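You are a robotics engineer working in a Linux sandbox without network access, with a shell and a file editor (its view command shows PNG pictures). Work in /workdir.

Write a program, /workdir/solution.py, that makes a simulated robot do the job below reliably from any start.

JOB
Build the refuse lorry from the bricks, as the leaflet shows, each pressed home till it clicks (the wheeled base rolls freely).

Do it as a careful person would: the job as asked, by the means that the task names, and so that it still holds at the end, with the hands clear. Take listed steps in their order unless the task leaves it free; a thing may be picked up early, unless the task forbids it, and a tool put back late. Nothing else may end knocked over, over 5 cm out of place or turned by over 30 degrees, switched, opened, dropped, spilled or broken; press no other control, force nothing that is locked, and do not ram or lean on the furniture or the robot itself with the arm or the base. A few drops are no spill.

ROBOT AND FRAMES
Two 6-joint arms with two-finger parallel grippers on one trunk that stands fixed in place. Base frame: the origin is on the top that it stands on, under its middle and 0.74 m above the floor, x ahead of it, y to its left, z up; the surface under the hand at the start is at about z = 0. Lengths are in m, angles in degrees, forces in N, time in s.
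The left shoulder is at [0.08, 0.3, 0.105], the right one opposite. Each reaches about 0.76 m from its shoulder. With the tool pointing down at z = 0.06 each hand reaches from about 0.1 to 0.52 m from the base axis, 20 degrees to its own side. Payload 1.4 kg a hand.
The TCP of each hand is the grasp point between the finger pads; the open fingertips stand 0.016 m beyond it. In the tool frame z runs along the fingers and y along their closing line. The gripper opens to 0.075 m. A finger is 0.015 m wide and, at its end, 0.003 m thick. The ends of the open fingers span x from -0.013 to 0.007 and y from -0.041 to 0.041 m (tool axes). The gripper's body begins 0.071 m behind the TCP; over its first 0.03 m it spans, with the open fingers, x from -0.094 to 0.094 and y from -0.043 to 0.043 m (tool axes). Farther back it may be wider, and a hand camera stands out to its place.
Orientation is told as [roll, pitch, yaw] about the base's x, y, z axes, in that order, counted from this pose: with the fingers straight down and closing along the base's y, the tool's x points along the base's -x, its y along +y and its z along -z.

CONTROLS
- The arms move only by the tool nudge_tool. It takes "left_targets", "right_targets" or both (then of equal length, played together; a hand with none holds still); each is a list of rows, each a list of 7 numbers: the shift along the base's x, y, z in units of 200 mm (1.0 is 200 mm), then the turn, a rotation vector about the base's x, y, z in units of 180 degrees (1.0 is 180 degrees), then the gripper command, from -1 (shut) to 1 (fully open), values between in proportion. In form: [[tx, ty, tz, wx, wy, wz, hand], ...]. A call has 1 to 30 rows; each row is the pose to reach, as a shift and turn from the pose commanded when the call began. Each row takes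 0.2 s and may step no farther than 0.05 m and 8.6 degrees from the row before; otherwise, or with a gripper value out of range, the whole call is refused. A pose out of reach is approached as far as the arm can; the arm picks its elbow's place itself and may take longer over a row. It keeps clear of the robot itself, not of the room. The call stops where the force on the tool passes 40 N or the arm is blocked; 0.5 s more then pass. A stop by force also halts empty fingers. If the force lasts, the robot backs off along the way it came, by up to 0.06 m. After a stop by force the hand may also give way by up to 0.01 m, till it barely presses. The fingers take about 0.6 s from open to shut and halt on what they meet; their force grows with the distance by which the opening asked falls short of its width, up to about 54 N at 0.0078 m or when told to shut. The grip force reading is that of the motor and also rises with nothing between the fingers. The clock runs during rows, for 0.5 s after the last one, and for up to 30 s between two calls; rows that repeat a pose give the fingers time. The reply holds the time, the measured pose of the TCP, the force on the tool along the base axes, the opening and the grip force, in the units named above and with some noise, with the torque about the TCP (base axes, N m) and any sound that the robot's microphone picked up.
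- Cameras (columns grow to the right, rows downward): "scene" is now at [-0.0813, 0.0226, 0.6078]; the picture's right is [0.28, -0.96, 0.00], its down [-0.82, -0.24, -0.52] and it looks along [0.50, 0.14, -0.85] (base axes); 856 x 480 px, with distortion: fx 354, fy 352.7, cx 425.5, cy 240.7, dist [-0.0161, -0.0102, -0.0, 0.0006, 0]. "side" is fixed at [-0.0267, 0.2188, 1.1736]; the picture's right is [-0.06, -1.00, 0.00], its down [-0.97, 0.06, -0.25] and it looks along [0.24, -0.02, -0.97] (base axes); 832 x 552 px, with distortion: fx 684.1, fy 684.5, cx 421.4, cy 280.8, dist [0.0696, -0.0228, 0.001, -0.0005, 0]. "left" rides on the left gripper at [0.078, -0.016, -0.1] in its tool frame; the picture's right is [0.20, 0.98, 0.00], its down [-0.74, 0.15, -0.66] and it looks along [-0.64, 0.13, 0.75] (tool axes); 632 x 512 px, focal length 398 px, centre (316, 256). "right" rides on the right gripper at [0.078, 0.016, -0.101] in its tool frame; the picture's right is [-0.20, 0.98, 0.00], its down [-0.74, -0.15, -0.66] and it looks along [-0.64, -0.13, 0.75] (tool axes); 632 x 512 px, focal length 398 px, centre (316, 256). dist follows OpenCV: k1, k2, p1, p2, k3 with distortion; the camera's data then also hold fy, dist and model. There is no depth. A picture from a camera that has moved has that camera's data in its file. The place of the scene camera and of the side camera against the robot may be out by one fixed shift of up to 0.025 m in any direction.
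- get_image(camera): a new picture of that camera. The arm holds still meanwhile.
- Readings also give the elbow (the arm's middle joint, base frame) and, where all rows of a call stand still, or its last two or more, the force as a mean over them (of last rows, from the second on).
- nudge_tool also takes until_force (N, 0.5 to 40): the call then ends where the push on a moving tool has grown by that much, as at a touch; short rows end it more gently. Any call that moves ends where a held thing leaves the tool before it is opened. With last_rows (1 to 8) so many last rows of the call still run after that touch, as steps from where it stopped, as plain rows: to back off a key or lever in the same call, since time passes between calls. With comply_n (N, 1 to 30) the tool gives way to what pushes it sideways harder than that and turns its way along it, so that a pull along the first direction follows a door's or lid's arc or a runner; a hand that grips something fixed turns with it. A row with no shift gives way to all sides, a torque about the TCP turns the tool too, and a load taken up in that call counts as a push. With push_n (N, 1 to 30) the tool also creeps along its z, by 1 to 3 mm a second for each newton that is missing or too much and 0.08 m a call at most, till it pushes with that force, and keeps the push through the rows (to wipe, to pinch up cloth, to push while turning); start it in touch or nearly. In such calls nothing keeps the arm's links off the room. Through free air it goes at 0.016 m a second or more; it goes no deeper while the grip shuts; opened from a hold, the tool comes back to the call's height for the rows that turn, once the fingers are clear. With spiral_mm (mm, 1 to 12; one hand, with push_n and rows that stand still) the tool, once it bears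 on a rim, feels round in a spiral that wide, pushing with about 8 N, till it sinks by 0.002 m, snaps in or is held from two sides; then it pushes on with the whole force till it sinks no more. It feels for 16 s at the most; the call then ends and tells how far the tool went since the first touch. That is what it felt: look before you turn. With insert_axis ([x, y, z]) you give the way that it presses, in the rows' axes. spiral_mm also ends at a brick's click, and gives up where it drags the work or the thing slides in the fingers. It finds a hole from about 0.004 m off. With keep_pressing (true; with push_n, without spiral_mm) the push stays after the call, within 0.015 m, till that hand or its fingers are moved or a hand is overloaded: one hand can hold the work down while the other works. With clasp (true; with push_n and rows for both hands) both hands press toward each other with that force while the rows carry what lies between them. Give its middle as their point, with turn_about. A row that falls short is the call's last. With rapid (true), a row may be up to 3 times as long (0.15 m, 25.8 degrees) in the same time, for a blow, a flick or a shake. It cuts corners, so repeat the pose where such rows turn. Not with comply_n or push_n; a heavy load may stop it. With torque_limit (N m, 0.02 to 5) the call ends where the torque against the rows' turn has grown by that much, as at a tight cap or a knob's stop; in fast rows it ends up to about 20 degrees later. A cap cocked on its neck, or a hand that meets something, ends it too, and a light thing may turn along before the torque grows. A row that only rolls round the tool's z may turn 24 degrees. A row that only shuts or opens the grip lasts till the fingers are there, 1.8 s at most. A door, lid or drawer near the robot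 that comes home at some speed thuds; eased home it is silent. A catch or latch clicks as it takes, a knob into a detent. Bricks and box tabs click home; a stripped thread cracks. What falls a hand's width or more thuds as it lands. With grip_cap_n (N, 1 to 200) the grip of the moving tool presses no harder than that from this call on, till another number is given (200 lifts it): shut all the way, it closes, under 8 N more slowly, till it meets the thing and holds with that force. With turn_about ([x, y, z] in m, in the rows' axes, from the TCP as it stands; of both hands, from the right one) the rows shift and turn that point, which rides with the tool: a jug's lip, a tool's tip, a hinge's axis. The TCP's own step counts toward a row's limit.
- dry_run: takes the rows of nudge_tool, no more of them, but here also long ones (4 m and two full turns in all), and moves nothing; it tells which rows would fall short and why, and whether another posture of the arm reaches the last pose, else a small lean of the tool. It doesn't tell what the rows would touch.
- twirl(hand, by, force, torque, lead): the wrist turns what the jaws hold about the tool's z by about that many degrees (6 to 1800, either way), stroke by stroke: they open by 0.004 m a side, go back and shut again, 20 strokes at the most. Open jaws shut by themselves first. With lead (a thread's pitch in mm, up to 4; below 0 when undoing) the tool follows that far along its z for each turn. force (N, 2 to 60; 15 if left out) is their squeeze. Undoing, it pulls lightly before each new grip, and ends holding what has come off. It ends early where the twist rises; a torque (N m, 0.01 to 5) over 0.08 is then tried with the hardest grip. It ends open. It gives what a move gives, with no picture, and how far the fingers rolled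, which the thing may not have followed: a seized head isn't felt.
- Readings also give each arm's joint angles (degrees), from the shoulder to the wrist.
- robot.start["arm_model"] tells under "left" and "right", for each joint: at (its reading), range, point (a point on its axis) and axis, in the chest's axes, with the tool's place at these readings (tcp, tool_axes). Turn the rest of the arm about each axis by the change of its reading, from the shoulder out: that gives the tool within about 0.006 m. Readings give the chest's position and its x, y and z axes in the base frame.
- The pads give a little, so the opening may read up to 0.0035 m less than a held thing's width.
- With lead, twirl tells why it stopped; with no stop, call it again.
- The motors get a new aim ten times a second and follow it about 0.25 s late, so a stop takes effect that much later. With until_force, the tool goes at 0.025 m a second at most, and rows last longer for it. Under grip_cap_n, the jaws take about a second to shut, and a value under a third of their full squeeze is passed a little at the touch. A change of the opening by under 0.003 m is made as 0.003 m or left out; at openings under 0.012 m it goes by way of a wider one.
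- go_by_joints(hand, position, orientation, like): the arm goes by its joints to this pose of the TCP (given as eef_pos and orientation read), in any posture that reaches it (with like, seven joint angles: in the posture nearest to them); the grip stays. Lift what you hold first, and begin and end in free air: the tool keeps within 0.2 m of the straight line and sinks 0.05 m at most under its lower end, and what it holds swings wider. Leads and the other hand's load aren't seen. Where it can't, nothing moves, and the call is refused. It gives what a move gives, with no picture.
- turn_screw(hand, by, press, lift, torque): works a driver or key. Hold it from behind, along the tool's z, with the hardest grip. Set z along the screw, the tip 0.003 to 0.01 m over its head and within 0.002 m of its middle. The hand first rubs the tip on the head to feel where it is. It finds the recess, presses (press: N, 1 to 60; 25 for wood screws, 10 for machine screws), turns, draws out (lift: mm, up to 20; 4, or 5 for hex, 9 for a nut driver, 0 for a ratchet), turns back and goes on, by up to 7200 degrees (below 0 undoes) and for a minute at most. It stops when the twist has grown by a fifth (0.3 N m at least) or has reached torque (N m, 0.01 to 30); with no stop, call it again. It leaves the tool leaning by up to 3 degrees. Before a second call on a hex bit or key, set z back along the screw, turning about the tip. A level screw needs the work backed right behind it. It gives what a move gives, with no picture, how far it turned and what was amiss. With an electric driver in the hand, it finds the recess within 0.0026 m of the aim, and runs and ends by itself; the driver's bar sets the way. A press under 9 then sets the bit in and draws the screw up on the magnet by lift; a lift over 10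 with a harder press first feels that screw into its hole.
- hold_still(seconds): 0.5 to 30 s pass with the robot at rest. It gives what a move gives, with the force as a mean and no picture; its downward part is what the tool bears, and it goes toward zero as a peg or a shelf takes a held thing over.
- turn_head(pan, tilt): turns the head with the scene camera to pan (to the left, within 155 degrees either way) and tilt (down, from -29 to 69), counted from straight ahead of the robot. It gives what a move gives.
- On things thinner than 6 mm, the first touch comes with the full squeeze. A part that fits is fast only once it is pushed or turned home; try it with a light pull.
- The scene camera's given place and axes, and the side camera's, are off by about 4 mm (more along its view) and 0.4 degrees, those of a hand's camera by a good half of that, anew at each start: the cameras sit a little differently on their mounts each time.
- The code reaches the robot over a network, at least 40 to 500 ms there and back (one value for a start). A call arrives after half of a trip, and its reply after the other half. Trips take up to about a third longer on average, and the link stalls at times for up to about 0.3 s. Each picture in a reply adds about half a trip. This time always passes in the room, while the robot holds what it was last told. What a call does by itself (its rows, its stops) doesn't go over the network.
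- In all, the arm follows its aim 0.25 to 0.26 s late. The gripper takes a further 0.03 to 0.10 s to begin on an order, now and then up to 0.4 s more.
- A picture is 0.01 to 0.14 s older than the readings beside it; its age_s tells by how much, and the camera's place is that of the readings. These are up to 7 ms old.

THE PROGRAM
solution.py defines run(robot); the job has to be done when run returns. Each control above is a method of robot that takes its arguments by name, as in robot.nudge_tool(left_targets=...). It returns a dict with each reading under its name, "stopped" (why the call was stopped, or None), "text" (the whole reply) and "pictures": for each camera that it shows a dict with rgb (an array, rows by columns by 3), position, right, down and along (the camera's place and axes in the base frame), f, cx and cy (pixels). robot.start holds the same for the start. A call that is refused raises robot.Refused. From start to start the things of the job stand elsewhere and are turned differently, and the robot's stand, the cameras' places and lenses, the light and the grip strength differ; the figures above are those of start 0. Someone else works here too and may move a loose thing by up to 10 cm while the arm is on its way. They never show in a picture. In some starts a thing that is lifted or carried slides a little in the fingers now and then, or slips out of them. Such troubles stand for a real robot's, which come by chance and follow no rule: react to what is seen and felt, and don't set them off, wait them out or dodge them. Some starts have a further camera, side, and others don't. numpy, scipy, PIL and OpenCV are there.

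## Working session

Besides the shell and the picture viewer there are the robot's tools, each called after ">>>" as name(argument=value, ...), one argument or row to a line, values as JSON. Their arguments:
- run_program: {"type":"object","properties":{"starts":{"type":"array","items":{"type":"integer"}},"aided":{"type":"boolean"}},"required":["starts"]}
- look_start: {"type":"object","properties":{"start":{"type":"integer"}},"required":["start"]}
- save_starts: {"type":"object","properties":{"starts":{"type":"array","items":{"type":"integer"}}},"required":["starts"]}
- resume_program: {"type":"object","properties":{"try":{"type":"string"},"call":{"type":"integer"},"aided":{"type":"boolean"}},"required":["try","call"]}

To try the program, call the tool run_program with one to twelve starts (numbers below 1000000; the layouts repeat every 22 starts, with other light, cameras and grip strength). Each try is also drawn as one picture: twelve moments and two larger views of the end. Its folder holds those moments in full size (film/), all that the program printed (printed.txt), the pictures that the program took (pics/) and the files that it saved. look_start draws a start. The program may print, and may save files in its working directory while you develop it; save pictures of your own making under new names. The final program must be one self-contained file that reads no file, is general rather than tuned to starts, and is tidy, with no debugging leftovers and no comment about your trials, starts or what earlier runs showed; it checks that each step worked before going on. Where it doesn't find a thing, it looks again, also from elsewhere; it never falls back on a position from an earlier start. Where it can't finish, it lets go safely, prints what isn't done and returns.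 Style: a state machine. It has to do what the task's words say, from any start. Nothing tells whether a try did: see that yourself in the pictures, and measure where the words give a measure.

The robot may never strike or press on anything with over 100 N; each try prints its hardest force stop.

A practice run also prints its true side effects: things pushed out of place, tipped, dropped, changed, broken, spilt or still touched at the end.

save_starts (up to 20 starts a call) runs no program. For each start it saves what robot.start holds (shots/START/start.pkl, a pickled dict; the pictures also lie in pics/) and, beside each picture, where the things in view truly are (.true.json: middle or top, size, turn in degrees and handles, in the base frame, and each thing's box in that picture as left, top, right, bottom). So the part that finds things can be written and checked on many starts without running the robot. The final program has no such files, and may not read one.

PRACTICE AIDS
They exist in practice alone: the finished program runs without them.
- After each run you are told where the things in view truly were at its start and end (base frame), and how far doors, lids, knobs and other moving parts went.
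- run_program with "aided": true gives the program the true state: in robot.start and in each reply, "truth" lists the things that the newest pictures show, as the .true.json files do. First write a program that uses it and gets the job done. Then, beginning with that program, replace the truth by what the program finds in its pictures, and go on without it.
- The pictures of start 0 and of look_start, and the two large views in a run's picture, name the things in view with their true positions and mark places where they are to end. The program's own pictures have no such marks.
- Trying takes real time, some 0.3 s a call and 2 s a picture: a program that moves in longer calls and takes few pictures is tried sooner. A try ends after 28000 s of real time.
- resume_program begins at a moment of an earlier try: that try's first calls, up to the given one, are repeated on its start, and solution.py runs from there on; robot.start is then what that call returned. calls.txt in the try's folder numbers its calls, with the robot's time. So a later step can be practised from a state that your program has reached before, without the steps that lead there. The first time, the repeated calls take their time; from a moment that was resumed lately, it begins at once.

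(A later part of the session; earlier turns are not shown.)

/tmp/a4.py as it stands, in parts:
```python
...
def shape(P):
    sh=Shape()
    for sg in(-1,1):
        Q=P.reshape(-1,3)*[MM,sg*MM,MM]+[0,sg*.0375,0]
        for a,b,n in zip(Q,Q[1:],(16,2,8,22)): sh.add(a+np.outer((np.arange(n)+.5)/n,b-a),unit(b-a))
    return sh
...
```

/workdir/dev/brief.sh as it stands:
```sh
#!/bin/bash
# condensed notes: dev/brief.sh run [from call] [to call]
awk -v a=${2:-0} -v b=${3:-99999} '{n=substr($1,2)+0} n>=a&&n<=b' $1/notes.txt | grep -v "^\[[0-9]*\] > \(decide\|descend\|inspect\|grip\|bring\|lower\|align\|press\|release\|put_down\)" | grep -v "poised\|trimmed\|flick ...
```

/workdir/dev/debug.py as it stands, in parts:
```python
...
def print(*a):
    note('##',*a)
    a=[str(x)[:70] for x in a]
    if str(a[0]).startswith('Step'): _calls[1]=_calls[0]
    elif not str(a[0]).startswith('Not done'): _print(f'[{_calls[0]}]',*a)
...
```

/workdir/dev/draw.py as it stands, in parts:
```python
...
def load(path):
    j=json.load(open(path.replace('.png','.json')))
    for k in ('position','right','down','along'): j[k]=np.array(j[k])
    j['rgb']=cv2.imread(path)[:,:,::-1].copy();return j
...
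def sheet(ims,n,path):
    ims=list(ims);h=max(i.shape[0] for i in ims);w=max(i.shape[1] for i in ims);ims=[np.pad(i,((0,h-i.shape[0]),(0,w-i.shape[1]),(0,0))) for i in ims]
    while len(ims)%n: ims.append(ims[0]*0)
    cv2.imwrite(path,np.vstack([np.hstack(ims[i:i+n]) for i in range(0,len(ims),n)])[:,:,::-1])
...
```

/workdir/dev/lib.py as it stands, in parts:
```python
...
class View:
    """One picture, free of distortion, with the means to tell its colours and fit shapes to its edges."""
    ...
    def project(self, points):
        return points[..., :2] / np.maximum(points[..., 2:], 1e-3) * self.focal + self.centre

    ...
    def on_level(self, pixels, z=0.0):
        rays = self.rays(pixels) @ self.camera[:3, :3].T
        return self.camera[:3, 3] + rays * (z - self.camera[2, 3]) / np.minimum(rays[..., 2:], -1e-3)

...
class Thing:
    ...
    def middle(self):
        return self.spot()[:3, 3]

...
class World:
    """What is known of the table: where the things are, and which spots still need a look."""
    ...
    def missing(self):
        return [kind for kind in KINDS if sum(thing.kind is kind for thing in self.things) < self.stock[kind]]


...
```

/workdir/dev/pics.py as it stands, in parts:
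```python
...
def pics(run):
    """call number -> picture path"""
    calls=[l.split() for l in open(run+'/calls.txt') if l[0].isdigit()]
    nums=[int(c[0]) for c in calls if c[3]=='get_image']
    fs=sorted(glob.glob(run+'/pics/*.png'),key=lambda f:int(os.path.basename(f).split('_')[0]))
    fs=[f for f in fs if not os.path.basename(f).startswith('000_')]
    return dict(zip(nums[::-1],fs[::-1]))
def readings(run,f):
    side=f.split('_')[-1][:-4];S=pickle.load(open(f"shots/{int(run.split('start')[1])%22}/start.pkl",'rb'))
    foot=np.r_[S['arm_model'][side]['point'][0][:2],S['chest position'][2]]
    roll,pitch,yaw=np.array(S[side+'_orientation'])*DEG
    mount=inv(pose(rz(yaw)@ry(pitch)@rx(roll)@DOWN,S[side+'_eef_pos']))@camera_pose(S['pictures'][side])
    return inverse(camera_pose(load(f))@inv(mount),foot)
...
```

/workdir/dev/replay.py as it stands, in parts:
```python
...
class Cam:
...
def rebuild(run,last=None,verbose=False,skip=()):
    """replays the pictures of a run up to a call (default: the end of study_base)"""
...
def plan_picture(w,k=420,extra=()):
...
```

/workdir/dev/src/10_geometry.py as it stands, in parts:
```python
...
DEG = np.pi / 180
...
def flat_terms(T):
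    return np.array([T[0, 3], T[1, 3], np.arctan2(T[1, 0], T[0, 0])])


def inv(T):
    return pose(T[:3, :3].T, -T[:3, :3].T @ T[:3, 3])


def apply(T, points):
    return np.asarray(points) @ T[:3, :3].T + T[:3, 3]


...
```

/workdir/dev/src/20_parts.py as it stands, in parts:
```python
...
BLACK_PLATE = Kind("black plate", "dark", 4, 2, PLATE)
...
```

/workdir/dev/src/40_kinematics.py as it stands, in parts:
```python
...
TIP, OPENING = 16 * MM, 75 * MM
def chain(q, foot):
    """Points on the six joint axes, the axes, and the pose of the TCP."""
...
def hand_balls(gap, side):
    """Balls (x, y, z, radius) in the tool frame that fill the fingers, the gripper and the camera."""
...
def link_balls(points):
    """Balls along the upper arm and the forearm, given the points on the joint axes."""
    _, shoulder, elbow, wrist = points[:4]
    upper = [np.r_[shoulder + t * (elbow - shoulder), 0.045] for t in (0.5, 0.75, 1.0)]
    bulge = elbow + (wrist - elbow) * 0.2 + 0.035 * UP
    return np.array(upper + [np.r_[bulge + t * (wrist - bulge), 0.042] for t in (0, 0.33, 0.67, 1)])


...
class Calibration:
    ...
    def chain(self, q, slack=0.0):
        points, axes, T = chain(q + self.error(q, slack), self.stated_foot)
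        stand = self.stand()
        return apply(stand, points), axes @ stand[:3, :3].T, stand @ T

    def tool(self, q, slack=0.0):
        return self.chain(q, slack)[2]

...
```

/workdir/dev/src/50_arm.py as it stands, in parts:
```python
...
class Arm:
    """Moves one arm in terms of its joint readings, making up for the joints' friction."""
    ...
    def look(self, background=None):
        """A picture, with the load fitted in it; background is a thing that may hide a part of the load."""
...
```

View /workdir/dev/t.png

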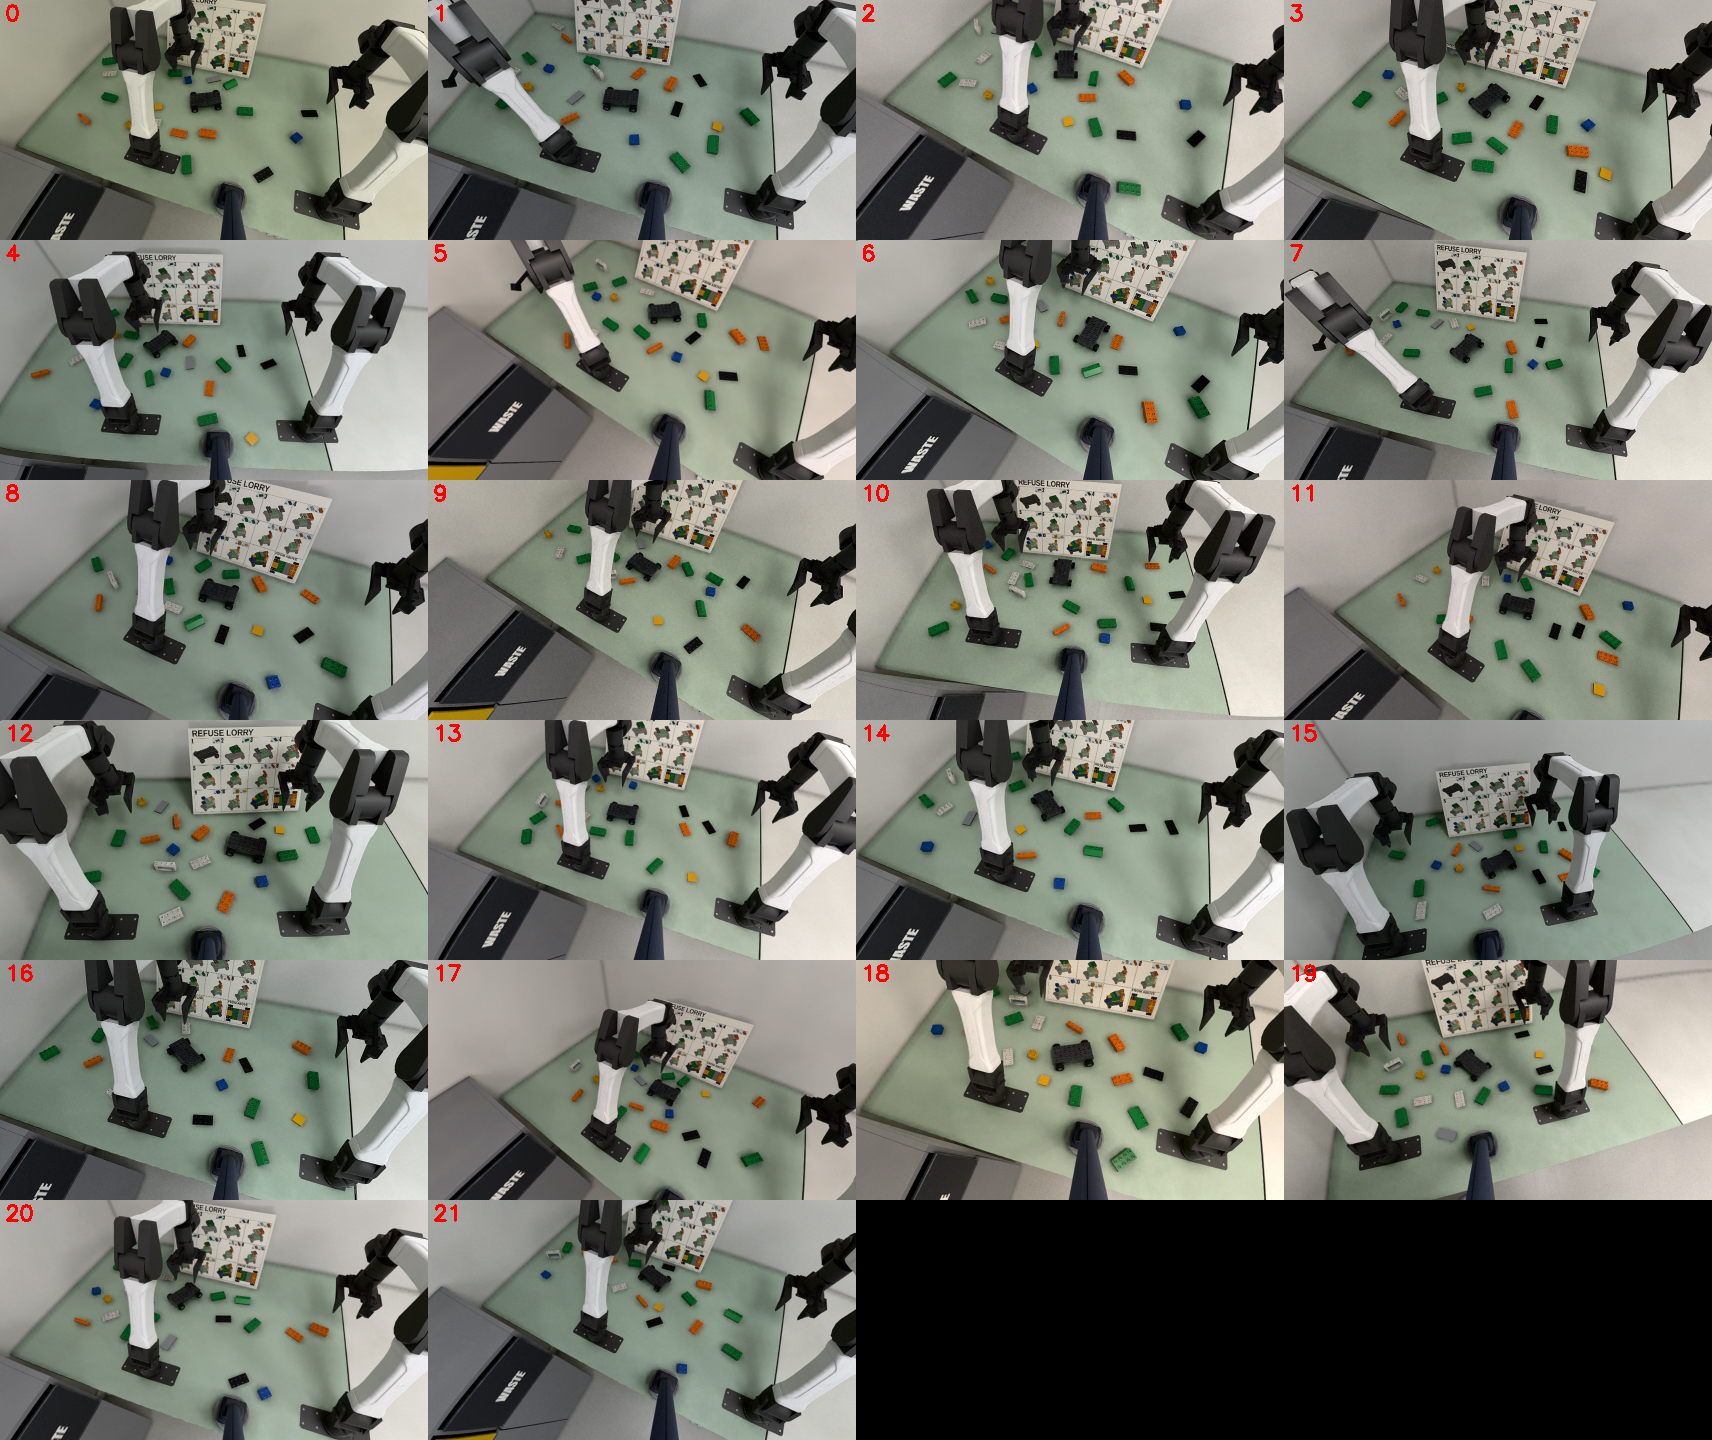

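```bash
cd /workdir && python3 - <<'E'
import sys;sys.path.insert(0,'dev')
from pics import *
run='runs/028_start9';P=pics(run)
ims=[cv2.imread(P[n])[:,:,::-1] for n in (167,170)]
f=cv2.imread(run+'/film/09_310s.png')[:,:,::-1];print(f.shape)
h,w=f.shape[:2];c=f[int(.1*h):int(.75*h),int(.1*w):int(.55*w)];ims.append(cv2.resize(c,(632,512)))
f=cv2.imread(run+'/film/11_451s.png')[:,:,::-1];c=f[int(.1*h):int(.75*h),int(.1*w):int(.55*w)];ims.append(cv2.resize(c,(632,512)))
ims=[(255*(i/255.)**0.7).astype(np.uint8) for i in ims]
sheet(ims,2,'dev/t.png')
for n in (167,170,172,188): print(n,readings(run,P[n])/DEG)
E
```

```text
(400, 640, 3)
167 [108.88   5.46  10.08 -22.53   2.81  73.51]
170 [107.73   3.73  12.39 -25.15   5.47  73.47]
172 [107.63   3.69  12.36 -25.17   5.21  73.67]
188 [107.61   3.62  12.29 -25.2    4.62  73.7 ]
```

View /workdir/dev/t.png

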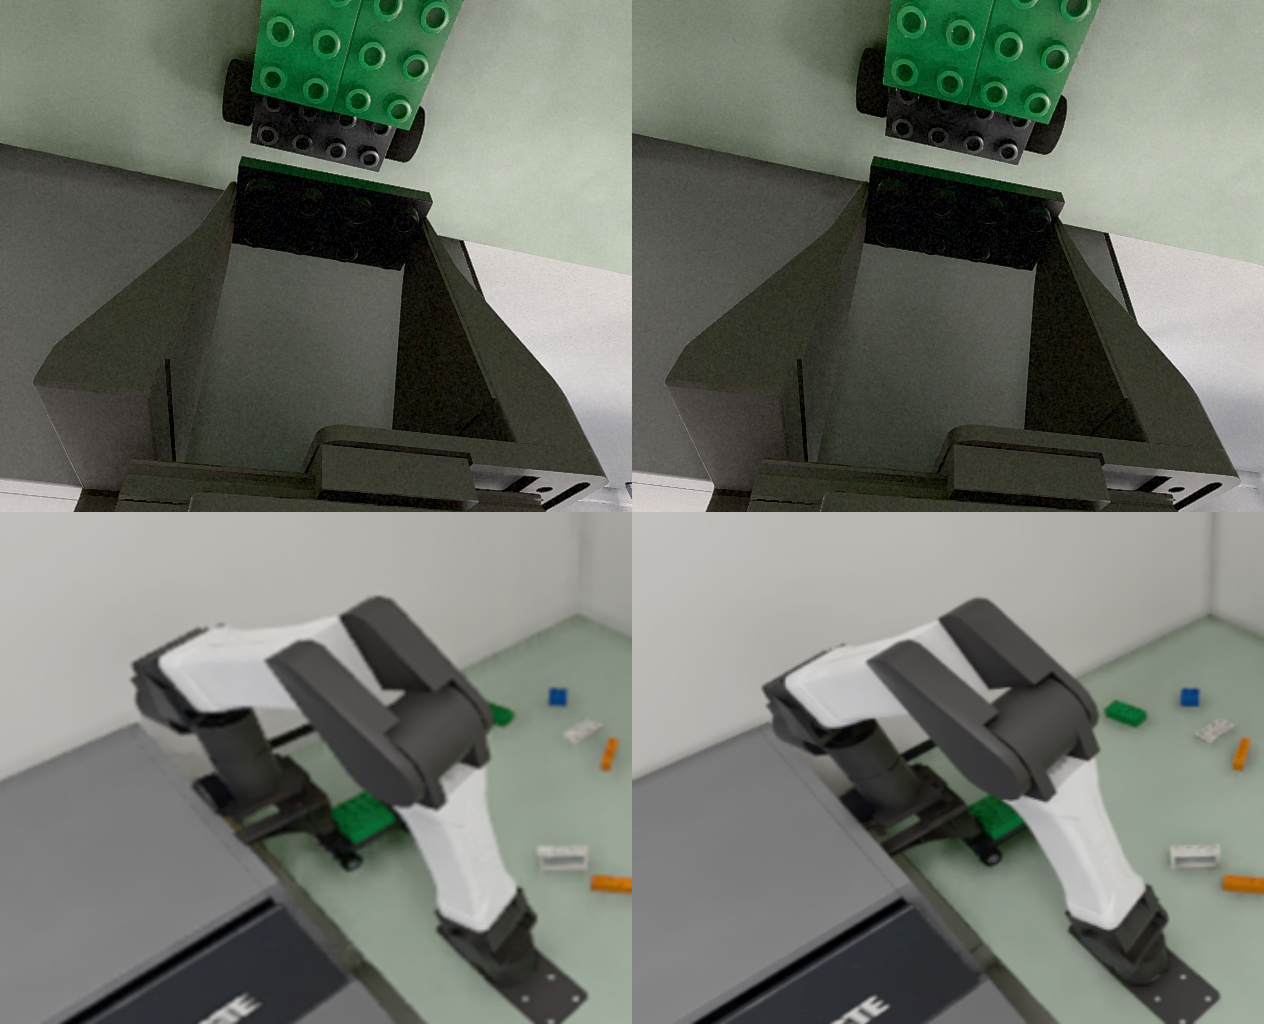

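```bash
cd /workdir && dev/brief.sh runs/028_start6 150 200; echo ...; dev/brief.sh runs/028_start6 335 425; grep '!!' runs/028_start6/notes.txt | cut -c1-700 | head -4
```

```text
[151]   hard [-0.   0.1 -0.1 -0.9 -0.   0.1] [-2.1  1.2 31.9] [0.6 1.1 4.2] (0.87, 0.84, 0.62)
[155]   inspect 0.88 [0.85, 0.24, 0.19] 254 True
[155] ## Step 2: the green 2x4 brick is home.
[155] > reach 15 left black plate [  0.25  -0.   114.21] tilt 0 w 0.064 to None
[165] down [-1.6 -2.4  2.   0.3 -0.1  0. ] [-1.   0.2  6.1]
[167] !! nudge_tool ['t: 323.0', "left joints allow a turn about the tool's z of: [20.0, -220.0]", 'stopped in row 6 (left hand): the held thing left 
[167] ## grip: the left arm fell short: stopped in row 6 (left hand): the held thing left the tool; the commanded pose is now the measured one
[167] > recover 16
[168] ## The black plate has fallen.
[170] > reach 16 left black plate [  0.25  -0.01 113.65] tilt 0 w 0.064 to None
[175] down [-0.9 -2.3  1.6  0.4 -0.1 -0.1] [0.5 0.9 4.1]
[178] held 0.0628 0.76 [ 0.1 -1.5  1.   0.1 -0.1 -0. ]
   (4 aligns) [192]   align [ 0.26 -0.07 -0.13] h 3.9 [ 0.1 -0.4] (0.89, 0.81, 0.65)
[195]   hard [-0.3 -0.3 -0.7 -0.8  0.1  0.1] [-0.7  0.3 31.4] [-0.2  0.4  3.9] (0.87, 0.76, 0.5)
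[199]   inspect 0.86 [0.84, 0.22, 0.2] 267 True
[199] ## Step 3: the black plate is home.
[199] > reach 17 right black plate [  0.32  -0.24 157.55] tilt 0 w 0.064 to [  0.25   0.03 150.07]
...
[335] held 0.0628 0.79 [-0.2 -0.3  1.6 -0.3  0.1  0.1]
   (3 aligns) [344]   align [-0.12  0.3  -0.07] h 4.7 [0.2 0.6] (0.74, 0.76, 0.91)
[347]   hard [-0.2 -0.1 -0.1 -0.6 -0.5 -0. ] [-0.7 -0.6 31.2] [ 0.1 -0.5  2.4] (0.82, 0.85, 0.65)
[351]   inspect 0.79 [0.86, 0.26, 0.24] 270 True
[351] ## Step 4: the white plate is home.
[351] > reach 25 left green 2x4 brick [ 0.25  0.7  61.86] tilt 0 w 0.064 to None
[353] !! nudge_tool ['t: 637.9', "left joints allow a turn about the tool's z of: [30.0, -30.0]", 'the left forearm leant on something, up to 19 N', '
[353] ## reach: the left arm fell short: stopped in row 7 (left hand): the arm was blocked; the commanded pose is now the measured one (green 2x4 bric
[353] > recover 25
[356] > reach 26 left green 2x4 brick [ 0.25  0.7  61.86] tilt 0 w 0.064 to None
[365] down [ 0.7  0.3 -2.1  0.1 -0.  -0.1] [0.2 0.2 1.3]
[368] held 0.0626 0.84 [ 0.  -0.8 -0.7  0.2 -0.4 -0.2]
   (3 aligns) [377]   align [ 0.11  0.24 -0.18] h 5.8 [-0.5  0. ] (0.79, 0.81, 0.91)
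[380]   hard [-0.1  0.1 -0.1 -0.9 -0.   0.1] [-1.5  1.1 29.6] [-0.8  1.4  2.8] (0.84, 0.81, 0.91)
[384]   inspect 0.86 [0.87, 0.31, 0.3] 327 True
[384] ## Step 5: the green 2x4 brick is home.
[384] > reach 27 left green 2x4 brick [ 0.14  0.22 33.37] tilt 0 w 0.032 to [ 0.12  0.61 80.1 ]
[389] ## reach: the left arm has no free way (green 2x4 brick)
[389] > recover 27
[392] > reach 27 left green 2x4 brick [ 0.14  0.22 33.36] tilt 0 w 0.032 to [  0.12   0.61 -99.9 ]
[397] ## reach: the left arm has no free way (green 2x4 brick)
[397] > recover 28
[400] > reach 28 left green 2x4 brick [ 0.14  0.22 33.35] tilt 8 w 0.032 to [ 0.12  0.61 80.1 ]
[405] ## reach: the left arm has no free way (green 2x4 brick)
[405] > recover 28
[408] > reach 28 left green 2x4 brick [ 0.14  0.22 33.35] tilt 8 w 0.032 to [ 0.12  0.61 80.1 ]
[412] !! nudge_tool ['t: 705.4', "left hand out of reach, approached as far as the arm can: row 4 (row 4: the arm would meet the robot's body; short b
[412] ## descend: the left arm fell short: None
[412] > recover 28
[416] > reach 29 left green 2x4 brick [ 0.14  0.22 33.37] tilt 8 w 0.032 to [ 0.12  0.61 80.1 ]
[420] !! nudge_tool ['t: 714.1', "left hand out of reach, approached as far as the arm can: row 4 (row 4: the arm would meet the robot's body; short b
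[420] ## descend: the left arm fell short: None
[420] > recover 29
[424] > reach 29 left green 2x4 brick [ 0.14  0.22 33.36] tilt 8 w 0.032 to [ 0.12  0.61 80.1 ]
[167] !! nudge_tool ['t: 323.0', "left joints allow a turn about the tool's z of: [20.0, -220.0]", 'stopped in row 6 (left hand): the held thing left the tool; the commanded pose is now the measured one']
[353] !! nudge_tool ['t: 637.9', "left joints allow a turn about the tool's z of: [30.0, -30.0]", 'the left forearm leant on something, up to 19 N', 'stops so far: 1', 'stopped in row 7 (left hand): the arm was blocked; the commanded pose is now the measured one']
[412] !! nudge_tool ['t: 705.4', "left hand out of reach, approached as far as the arm can: row 4 (row 4: the arm would meet the robot's body; short by 0.005 m and 0.0 degrees)", "left joints allow a turn about the tool's z of: [50.0, 0.0]", 'stops so far: 1']
[420] !! nudge_tool ['t: 714.1', "left hand out of reach, approached as far as the arm can: row 4 (row 4: the arm would meet the robot's body; short by 0.004 m and 0.0 degrees)", "left joints allow a turn about the tool's z of: [50.0, 0.0]", 'stops so far: 1']
```

```bash
cd /workdir && dev/brief.sh runs/028_start4 640 900; grep '!!' runs/028_start4/notes.txt | cut -c1-500 | head -2
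```

```text
   (4 aligns) [647]   align [-0.11  0.05  0.05] h 4.2 [0.1 0.3] (0.75, 0.81, 0.9)
[650]   hard [-0.  -0.5 -0.3 -1.7  0.7 -0.1] [ 0.1 -1.6 30.1] [-0.9 -1.5  3.3] (0.73, 0.82, 0.64)
[654]   inspect 0.8 [0.84, 0.24, 0.22] 271 True
[654] ## Step 8: the orange plate is home.
[654] > reach 43 left blue 2x2 brick [ 0.12  0.45 74.47] tilt 0 w 0.032 to None
[661] !! nudge_tool ['t: 1043.8', "left hand out of reach, approached as far as the arm can: row 4 (row 4: the arm would meet the robot's body; short 
[661] ## descend: the left arm fell short: None
[661] > recover 43
[665] > reach 43 left blue 2x2 brick [ 0.12  0.45 74.28] tilt 0 w 0.032 to None
[674] !! nudge_tool ['t: 1055.1', "left hand out of reach, approached as far as the arm can: row 4 (row 4: the arm would meet the robot's body; short 
[674] ## descend: the left arm fell short: None
[674] > recover 44
[678] > reach 44 left blue 2x2 brick [ 0.12  0.45 74.29] tilt 0 w 0.032 to None
[683] ## reach: the left arm has no free way (blue 2x2 brick)
[683] > recover 44
[686] > reach 44 left blue 2x2 brick [ 0.12  0.45 74.28] tilt 0 w 0.032 to None
[692] down [ 1.2  1.9  1.4 -0.5  0.2  0.7] [-0.1 -0.1  0.9]
[695] held 0.0306 0.82 [-0.   2.2 -0.   0.1 -0.6  0.7]
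   (1 aligns) [701] ## align: the lorry is not where it was (0.55, 0.6, 0.34)
[701] > recover 45
[708] put [ 1.6  2.5  0.1 -0.3  0.1 -0.1] [ 0.5 -0.7  3.1]
[711] > reach 45 left blue 2x2 brick [  0.32   0.48 -55.34] tilt 0 w 0.032 to None
[716] down [ 1.1 -1.6 -0.2  0.3  0.1 -0.2] [-0.5  0.1  0.9]
[719] held 0.0306 0.8 [ 2.   0.2 -0.   0.6 -0.3 -0.2]
   (1 aligns) [725] ## align: the lorry is not where it was (0.52, 0.59, 0.37)
[725] > recover 46
[732] put [ 1.6  0.4  0.5  0.   0.  -0.2] [0.7 0.3 4.5]
[735] > reach 46 left blue 2x2 brick [ 0.32  0.48 34.33] tilt 0 w 0.032 to None
[740] down [ 0.4 -0.4 -0.2 -0.1  0.1  0.4] [0.7 0.8 0.3]
[743] held 0.0306 0.84 [-0.5  0.2 -0.4  0.1 -0.8  0.3]
   (1 aligns) [749] ## align: the lorry is not where it was (0.52, 0.7, 0.37)
[749] > recover 47
[756] put [ 1.2  1.6  0.4  0.  -0.1 -0.2] [ 1.3 -0.4  4.1]
[759] > reach 47 left blue 2x2 brick [ 0.32  0.48 34.62] tilt 0 w 0.032 to None
[764] down [ 0.4 -1.4 -0.5  0.2  0.   0.5] [0.4 0.3 1.3]
[767] held 0.0306 0.83 [-0.1  0.3 -0.2  0.2 -0.8  0.4]
   (1 aligns) [773] ## align: the lorry is not where it was (0.55, 0.65, 0.38)
[773] > recover 48
[780] put [ 1.4  1.1  0.5 -0.2 -0.  -0.3] [1.3 0.  4.2]
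[783] > reach 48 left blue 2x2 brick [ 0.32  0.48 34.94] tilt 0 w 0.032 to None
[788] down [ 0.2 -0.7 -1.4  0.1  0.1  0.1] [-0.6  1.6  0.5]
[791] held 0.0306 0.83 [-0.7  0.3 -1.8  0.2 -1.1  0.2]
   (5 aligns) [806]   align [-0.16 -0.18  0.07] h 3.4 [ 0.1 -0.2] (0.59, 0.63, 0.32)
[809]   hard [-0.1 -0.4 -1.4 -1.2 -0.5  0.1] [-0.5  0.  29.6] [-0.4 -2.   0.8] (0.65, 0.5, 0.24)
[812]   inspect 0.78 [0.9, 0.4, 0.32] 126 False
[812] ## Step 9: the blue 2x2 brick is home.
[812] > reach 49 left blue 2x2 brick [ 0.26  0.22 77.02] tilt 0 w 0.032 to None
[818] down [-0.7  1.6  1.8 -0.6 -0.1  0.3] [1.5 0.6 1. ]
[821] held 0.0306 0.8 [ 0.1  0.   1.1 -0.9 -0.3  0.5]
   (3 aligns) [834]   align [ 0.14 -0.02 -0.18] h 3.5 [ 0.2 -1.1] (0.67, 0.77, 0.56)
[837]   hard [-0.5 -0.3 -1.1 -1.6  0.2  0.2] [-0.6 -1.  28.3] [-0.2  0.6  4.4] (0.68, 0.74, 0.44)
[841]   inspect 0.79 [0.82, 0.18, 0.14] 161 True
[841] ## Step 9: the blue 2x2 brick is home.
[841] > reach 51 right yellow tile [ 0.03 -0.11 44.45] tilt 0 w 0.032 to [   0.18   -0.   -110.97]
[847] ## reach: the right arm has no free way (yellow tile)
[847] > recover 51
[850] > reach 51 right yellow tile [ 0.03 -0.11 44.45] tilt 16 w 0.032 to [   0.18   -0.   -140.97]
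[855] ## reach: the right arm has no free way (yellow tile)
[855] > recover 52
[858] > reach 52 right yellow tile [ 0.03 -0.11 44.45] tilt 24 w 0.032 to [   0.18   -0.   -170.97]
[863] ## reach: the right arm has no free way (yellow tile)
[863] > recover 52
[866] > reach 52 right yellow tile [ 0.03 -0.11 44.45] tilt 40 w 0.032 to [ 0.18 -0.   69.03]
[874] down [ 0.8 -4.   0.3  0.8  0.4 -0.8] [-0.4 -4.9 10.9]
[877] held 0.0306 0.91 [-0.1  0.1  2.1  0.4 -1.  -0.1]
[882] put [-0.2 -0.   0.6  0.  -0.5  0.2] [-1.  -1.9  3.8]
[885] > reach 53 left yellow tile [ 0.17  0.   69.39] tilt 0 w 0.032 to None
[893] down [ 1.7  0.   1.8  0.4  0.1 -0.3] [-0.7 -0.3  4.9]
[896] held 0.031 0.95 [-2.2 -0.1  1.8 -0.2  0.9 -0.2]
[661] !! nudge_tool ['t: 1043.8', "left hand out of reach, approached as far as the arm can: row 4 (row 4: the arm would meet the robot's body; short by 0.007 m and 0.0 degrees)", "left joints allow a turn about the tool's z of: [0.0, -100.0]"]
[674] !! nudge_tool ['t: 1055.1', "left hand out of reach, approached as far as the arm can: row 4 (row 4: the arm would meet the robot's body; short by 0.005 m and 0.0 degrees)", "left joints allow a turn about the tool's z of: [0.0, -100.0]"]
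```

```bash
cd /workdir && python3 - <<'E'
import sys;sys.path.insert(0,'dev')
from replay import *
np.set_printoptions(precision=3,suppress=True,linewidth=200)
run='runs/028_start6';P=pics(run)
w,L,R,views=rebuild(run)
print(w.room.low,w.room.high,flat_terms(w.room.frame)[2]/DEG,w.room.doubt)
for n in sorted(P):
    if 345<n<366: q=readings(run,P[n]);print(n,q/DEG,L.calibration.chain(q)[0][2:5].round(3).tolist(),L.calibration.tool(q)[:3,3])
print(w.room.fixtures[-1].corners)
im=plan_picture(w)
ims=[cv2.resize(im,(632,380))]+[cv2.resize(cv2.imread(P[n])[:,:,::-1],(632,512)) for n in sorted(P) if 350<n<360]
ims[0]=np.pad(ims[0],((0,132),(0,0),(0,0)))
sheet(ims,2,'dev/t.png')
E
grep "^35[0-9]" runs/028_start6/calls.txt; ls runs/028_start6/film
```

```text
[-0.108 -0.4    0.   ] [0.7   0.804 0.   ] 0.0 0.006
347 [ -5.978  11.335  15.807 -23.598  -1.447  77.841] [[0.124, 0.292, 0.363], [0.369, 0.267, 0.306], [0.366, 0.267, 0.232]] [0.347 0.223 0.067]
351 [-16.006  -7.373  20.48  -31.213  -0.739  -0.157] [[0.039, 0.303, 0.365], [0.281, 0.234, 0.37], [0.306, 0.228, 0.3]] [0.32  0.223 0.129]
356 [ 65.987  40.647 -33.814  -6.018   0.485  78.73 ] [[0.131, 0.476, 0.304], [0.232, 0.705, 0.333], [0.233, 0.705, 0.259]] [0.269 0.681 0.093]
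359 [ 58.093  41.914 -34.963  -6.23   -0.315 -86.145] [[0.157, 0.467, 0.3], [0.288, 0.68, 0.33], [0.289, 0.68, 0.256]] [0.253 0.701 0.089]
361 [ 58.71   41.742 -24.893 -15.316  -0.127 -86.445] [[0.155, 0.468, 0.301], [0.285, 0.683, 0.286], [0.285, 0.682, 0.212]] [0.247 0.701 0.046]
[[ 0.492 -0.02   0.   ]
 [ 0.492  0.42   0.   ]
 [ 0.641 -0.02   0.257]
 [ 0.641  0.42   0.257]
 [ 0.802 -0.02   0.257]
 [ 0.802  0.42   0.257]
 [ 0.802 -0.02   0.   ]
 [ 0.802  0.42   0.   ]]
350 628.5 s nudge_tool
351 628.7 s get_image
352 636.0 s nudge_tool
353 637.9 s nudge_tool
354 638.9 s go_by_joints
355 640.7 s nudge_tool
356 640.9 s get_image
357 646.5 s nudge_tool
358 648.0 s nudge_tool
359 648.2 s get_image
00_0s.png
01_15s.png
02_54s.png
03_94s.png
04_129s.png
05_190s.png
06_239s.png
07_328s.png
08_413s.png
09_515s.png
10_708s.png
11_775s.png
```

View /workdir/dev/t.png

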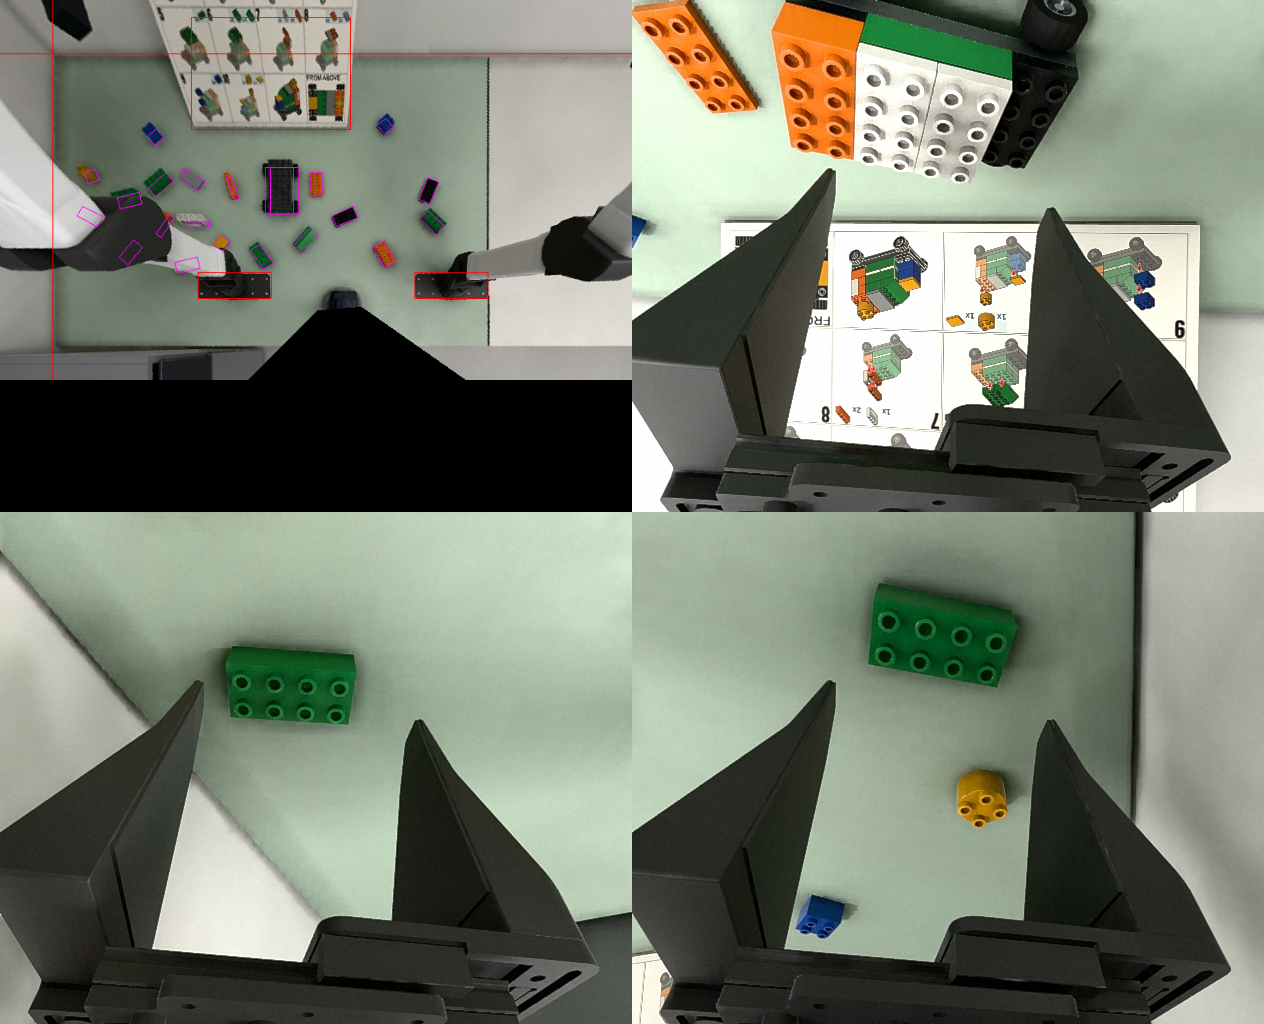

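```bash
cd /workdir && python3 - <<'E'
import sys;sys.path.insert(0,'dev')
from replay import *
np.set_printoptions(precision=3,suppress=True,linewidth=200)
run='runs/028_start6';P=pics(run)
w,L,R,views=rebuild(run)
L.robot=Cam(load(P[356]));v=L.look()
print(v.on_level([[0,38],[150,205],[330,400]]))
L.robot=Cam(load(P[359]));v=L.look()
print(v.on_level([[505,10],[502,300]]))
ims=[cv2.imread(P[n])[:,:,::-1] for n in sorted(P) if 'scene' in P[n]][2:3]
ims.append(cv2.imread('shots/6/pics/000_side.png')[:480,:,::-1] if os.path.exists('shots/6/pics/000_side.png') else ims[0])
ims=[cv2.resize(i,(856,480)) for i in ims]+[cv2.resize(cv2.imread(run+'/film/'+f)[:,:,::-1],(856,480)) for f in ('09_515s.png','10_708s.png')]
sheet(ims,2,'dev/t.png')
E
```

```text
[[ 0.358  0.794  0.   ]
 [ 0.259  0.791 -0.   ]
 [ 0.007  0.778  0.   ]]
[[0.231 0.793 0.   ]
 [0.421 0.795 0.   ]]
```

View /workdir/dev/t.png

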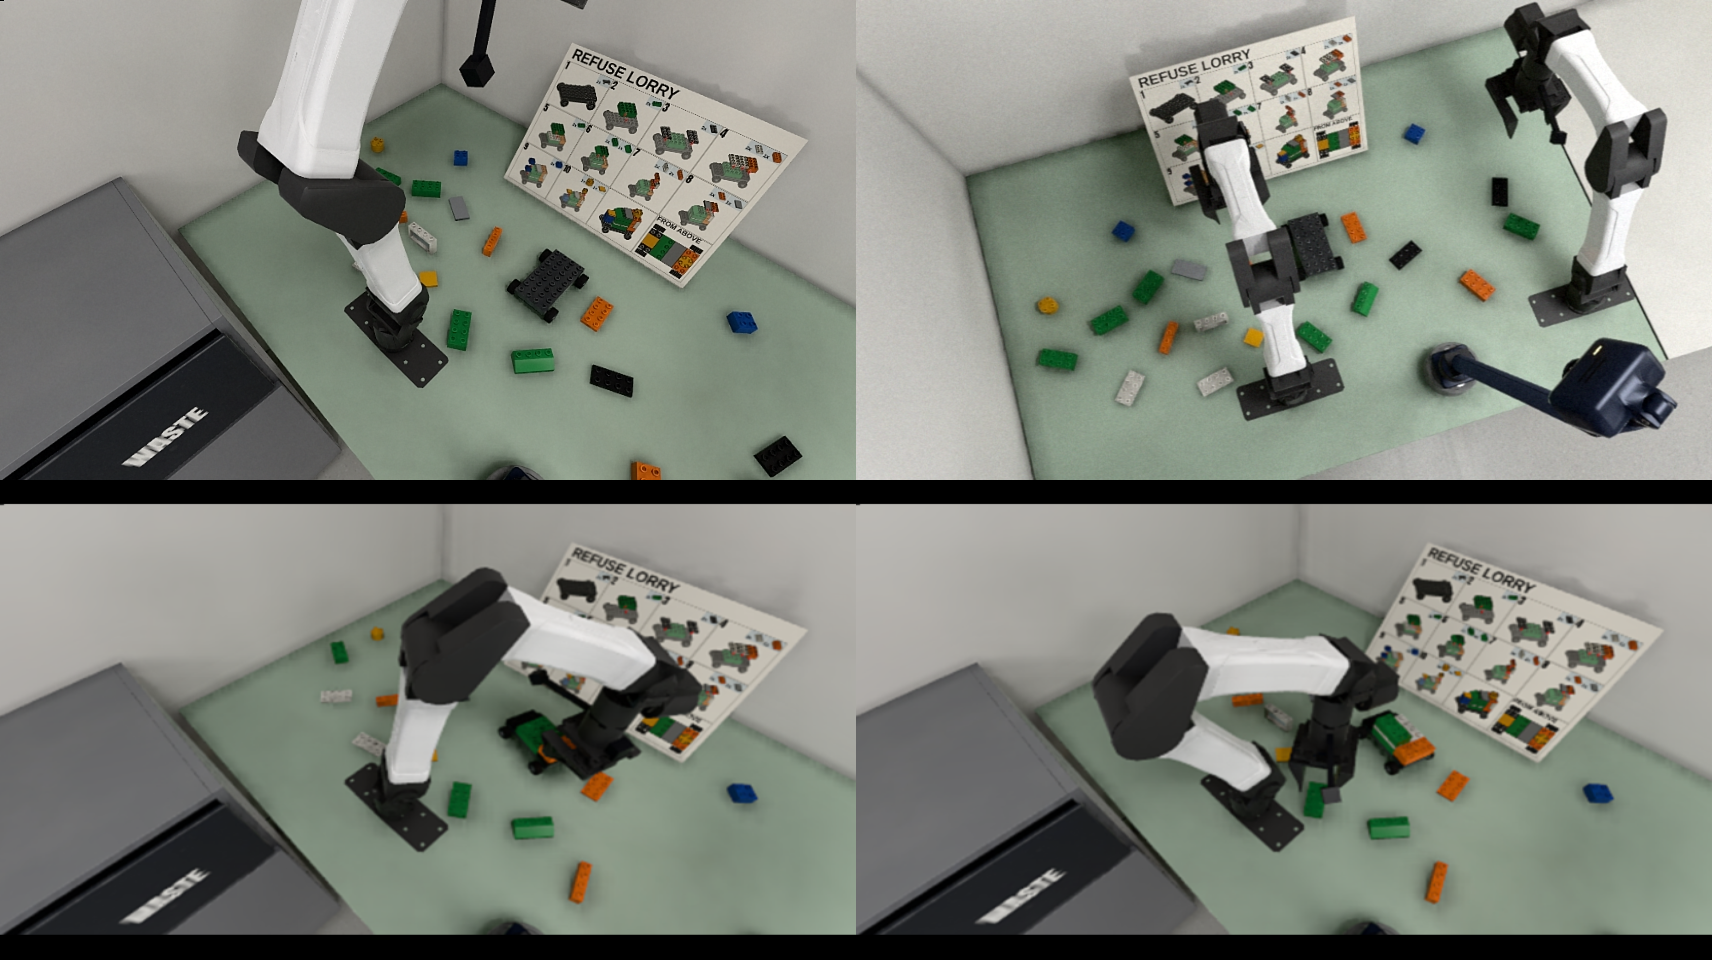

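```bash
cd /workdir && cat > dev/exp_links.py <<'E'
import sys;sys.path.insert(0,'dev')
from replay import *
np.set_printoptions(precision=3,suppress=True,linewidth=200)
ims=[]
for s,cam,side in ((6,'side','right'),(4,'scene','right'),(12,'scene','left'),(15,'scene','left'),(0,'side','left'),(19,'scene','left')):
    S=pickle.load(open(f'shots/{s}/start.pkl','rb'))
    class Rb: start=S
    w=World();a=Arm(Rb,side,w);v=View(S['pictures'][cam])
    pts,axes,T=chain(a.q,a.foot);hb=hand_balls(OPENING,side)
    balls=np.r_[link_balls(pts) if link_balls.__code__.co_argcount==1 else link_balls(pts,axes),np.c_[apply(T,hb[:,:3]),hb[:,3]]]
    k=4;im=cv2.resize((255*(v.rgb/255.)**0.55).astype(np.uint8),None,fx=k,fy=k,interpolation=cv2.INTER_CUBIC)
    loc=apply(inv(v.camera),balls[:,:3]);px=(v.project(loc)+0.5)*k
    for p,r,z in zip(px,balls[:,3],loc[:,2]):
        if r>0.008: cv2.circle(im,tuple(p.astype(int)),int(r*v.focal/z*k),(255,0,0),1)
    for p in pts[2:5]: cv2.circle(im,tuple(((v.project(apply(inv(v.camera),p))+.5)*k).astype(int)),4,(0,255,255),-1)
    for d in (0.04,0.08): cv2.circle(im,tuple(((v.project(apply(inv(v.camera),pts[4]+axes[4]*d))+.5)*k).astype(int)),4,(255,255,0),-1)
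    c=((v.project(apply(inv(v.camera),pts[4])))*k).astype(int);im=np.pad(im,((400,400),(400,400),(0,0)));c+=400
    ims.append(cv2.resize(im[c[1]-350:c[1]+400,c[0]-375:c[0]+375],(560,560),interpolation=cv2.INTER_AREA))
sheet(ims,3,'dev/t.png')
E
python3 dev/exp_links.py
```

```text
(no output)
```

View /workdir/dev/t.png

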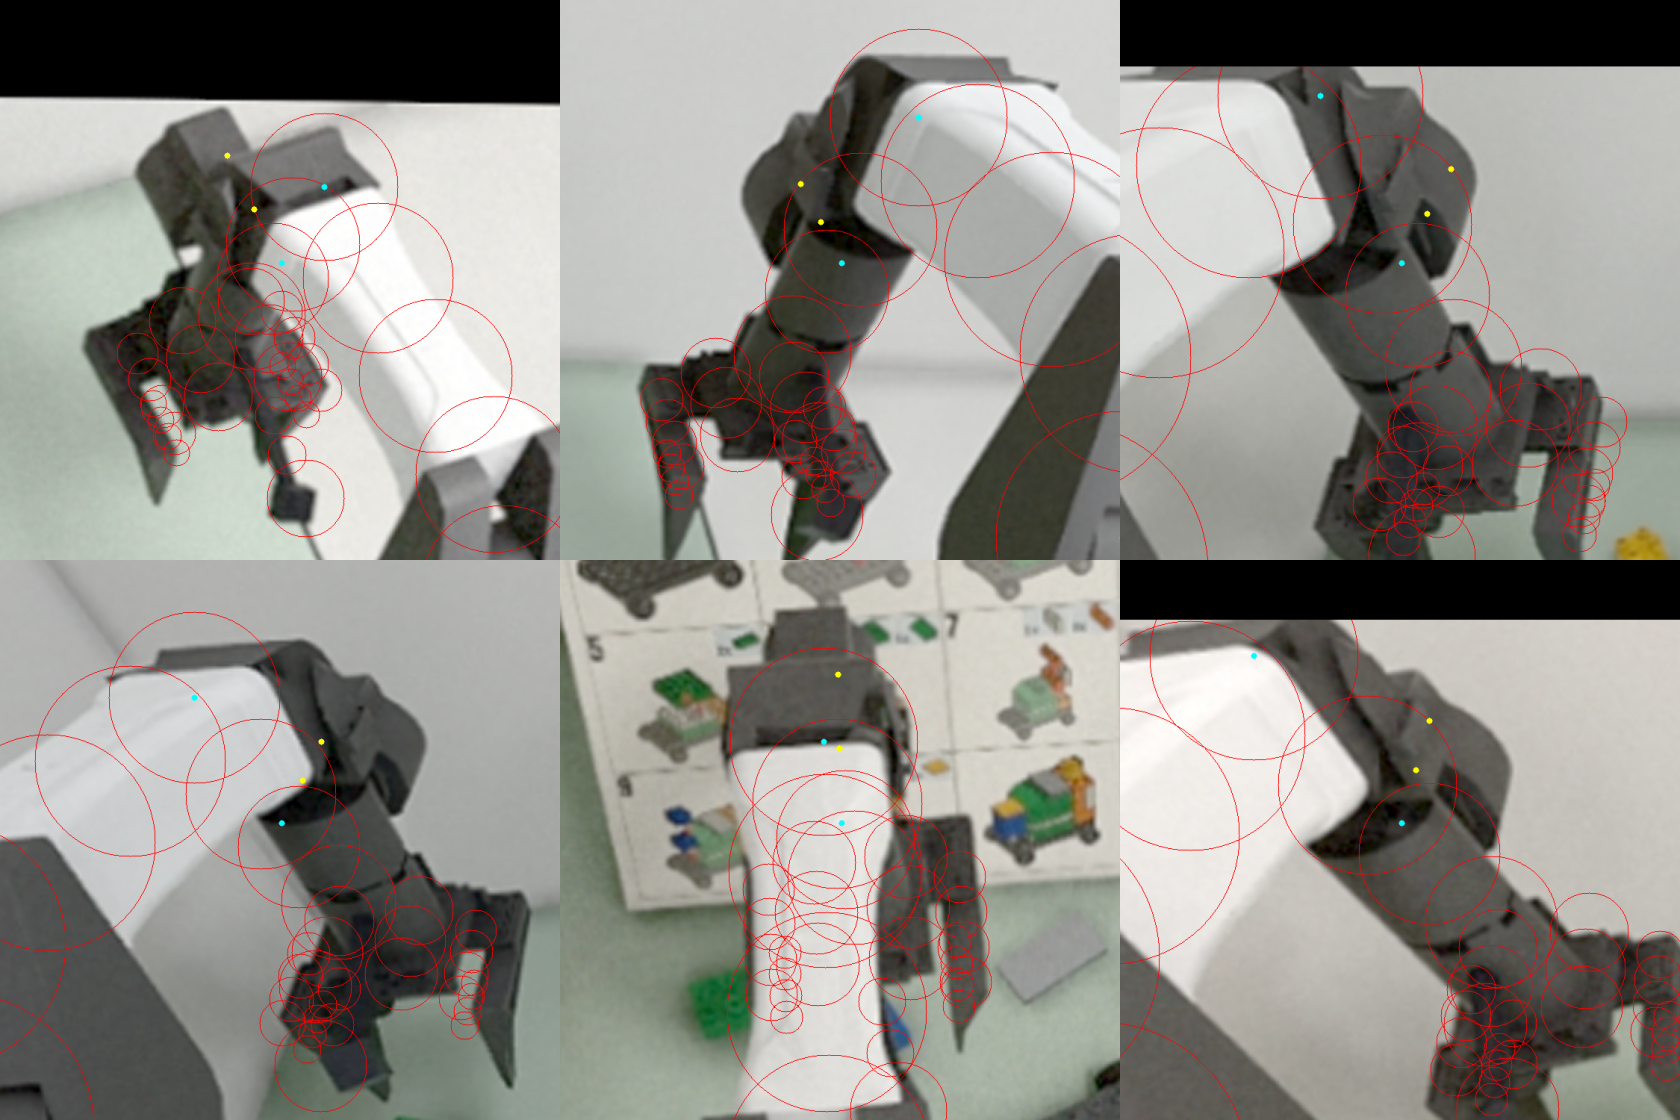

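```bash
cd /workdir && cat runs/028_start10/notes.txt | cut -c1-140 | head -20; python3 - <<'E'
import sys;sys.path.insert(0,'dev')
from replay import *
np.set_printoptions(precision=3,suppress=True,linewidth=200)
run='runs/028_start10';P=pics(run)
w,L,R,views=rebuild(run,85)
print(w.room.low,w.room.high,flat_terms(w.room.frame)[2]/DEG,[k.name for k in w.missing()])
print([(t.kind.name,t.middle()[:2]) for t in w.things if t.kind is BLACK_PLATE])
ims=[]
for n,v in views.items():
    for p in ([0.164,-0.311,0],[0.32,-0.408,0]):
        l=apply(inv(v.camera),np.array(p));px=v.project(l)
        if l[2]>0 and 0<px[0]<632 and 0<px[1]<410 and np.linalg.norm(l)<0.45:
            print(n,p,px,np.linalg.norm(l))
            if p[0]<.2 and len(ims)<5: im=v.rgb.copy();cv2.circle(im,tuple(px.astype(int)),50,(255,0,0),1);ims.append(im)
im=cv2.resize(plan_picture(w),(632,380));ims.append(np.pad(im,((0,132),(0,0),(0,0))))
sheet(ims,3,'dev/t.png')
E
```

```text
[0] > view_room 0
[8] > search 2
[38] search: the right arm has no free way
[67] search: the left arm has no free way
[80] !! nudge_tool ['t: 199.6', "right hand out of reach, approached as far as the arm can: row 26 (row 26: the arm would meet the robot's b
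[80] search: the right arm fell short: None
[80] search: the right arm has no free way
[80] search: the right arm has no free way
[80] search: the right arm has no free way
[85] search: the right arm has no free way
[85] search: the right arm has no free way
[85] search: the right arm has no free way
[85] search: the right arm has no free way
[85] search: the right arm has no free way
[85] search: the right arm has no free way
[85] search: the right arm has no free way
[85] search: the right arm has no free way
[85] search: the right arm has no free way
[85] search: the right arm has no free way
[85] search: the right arm has no free way
[-0.108 -0.504  0.   ] [0.708 0.708 0.   ] 0.0 ['black plate']
[('black plate', array([ 0.32 , -0.408]))]
31 [0.32, -0.408, 0] [135.048  79.333] 0.28402006765453497
33 [0.32, -0.408, 0] [  2.042 290.509] 0.3775680690837841
46 [0.32, -0.408, 0] [363.165 187.905] 0.31377196228858156
74 [0.164, -0.311, 0] [471.321 145.258] 0.3389385784203104
```

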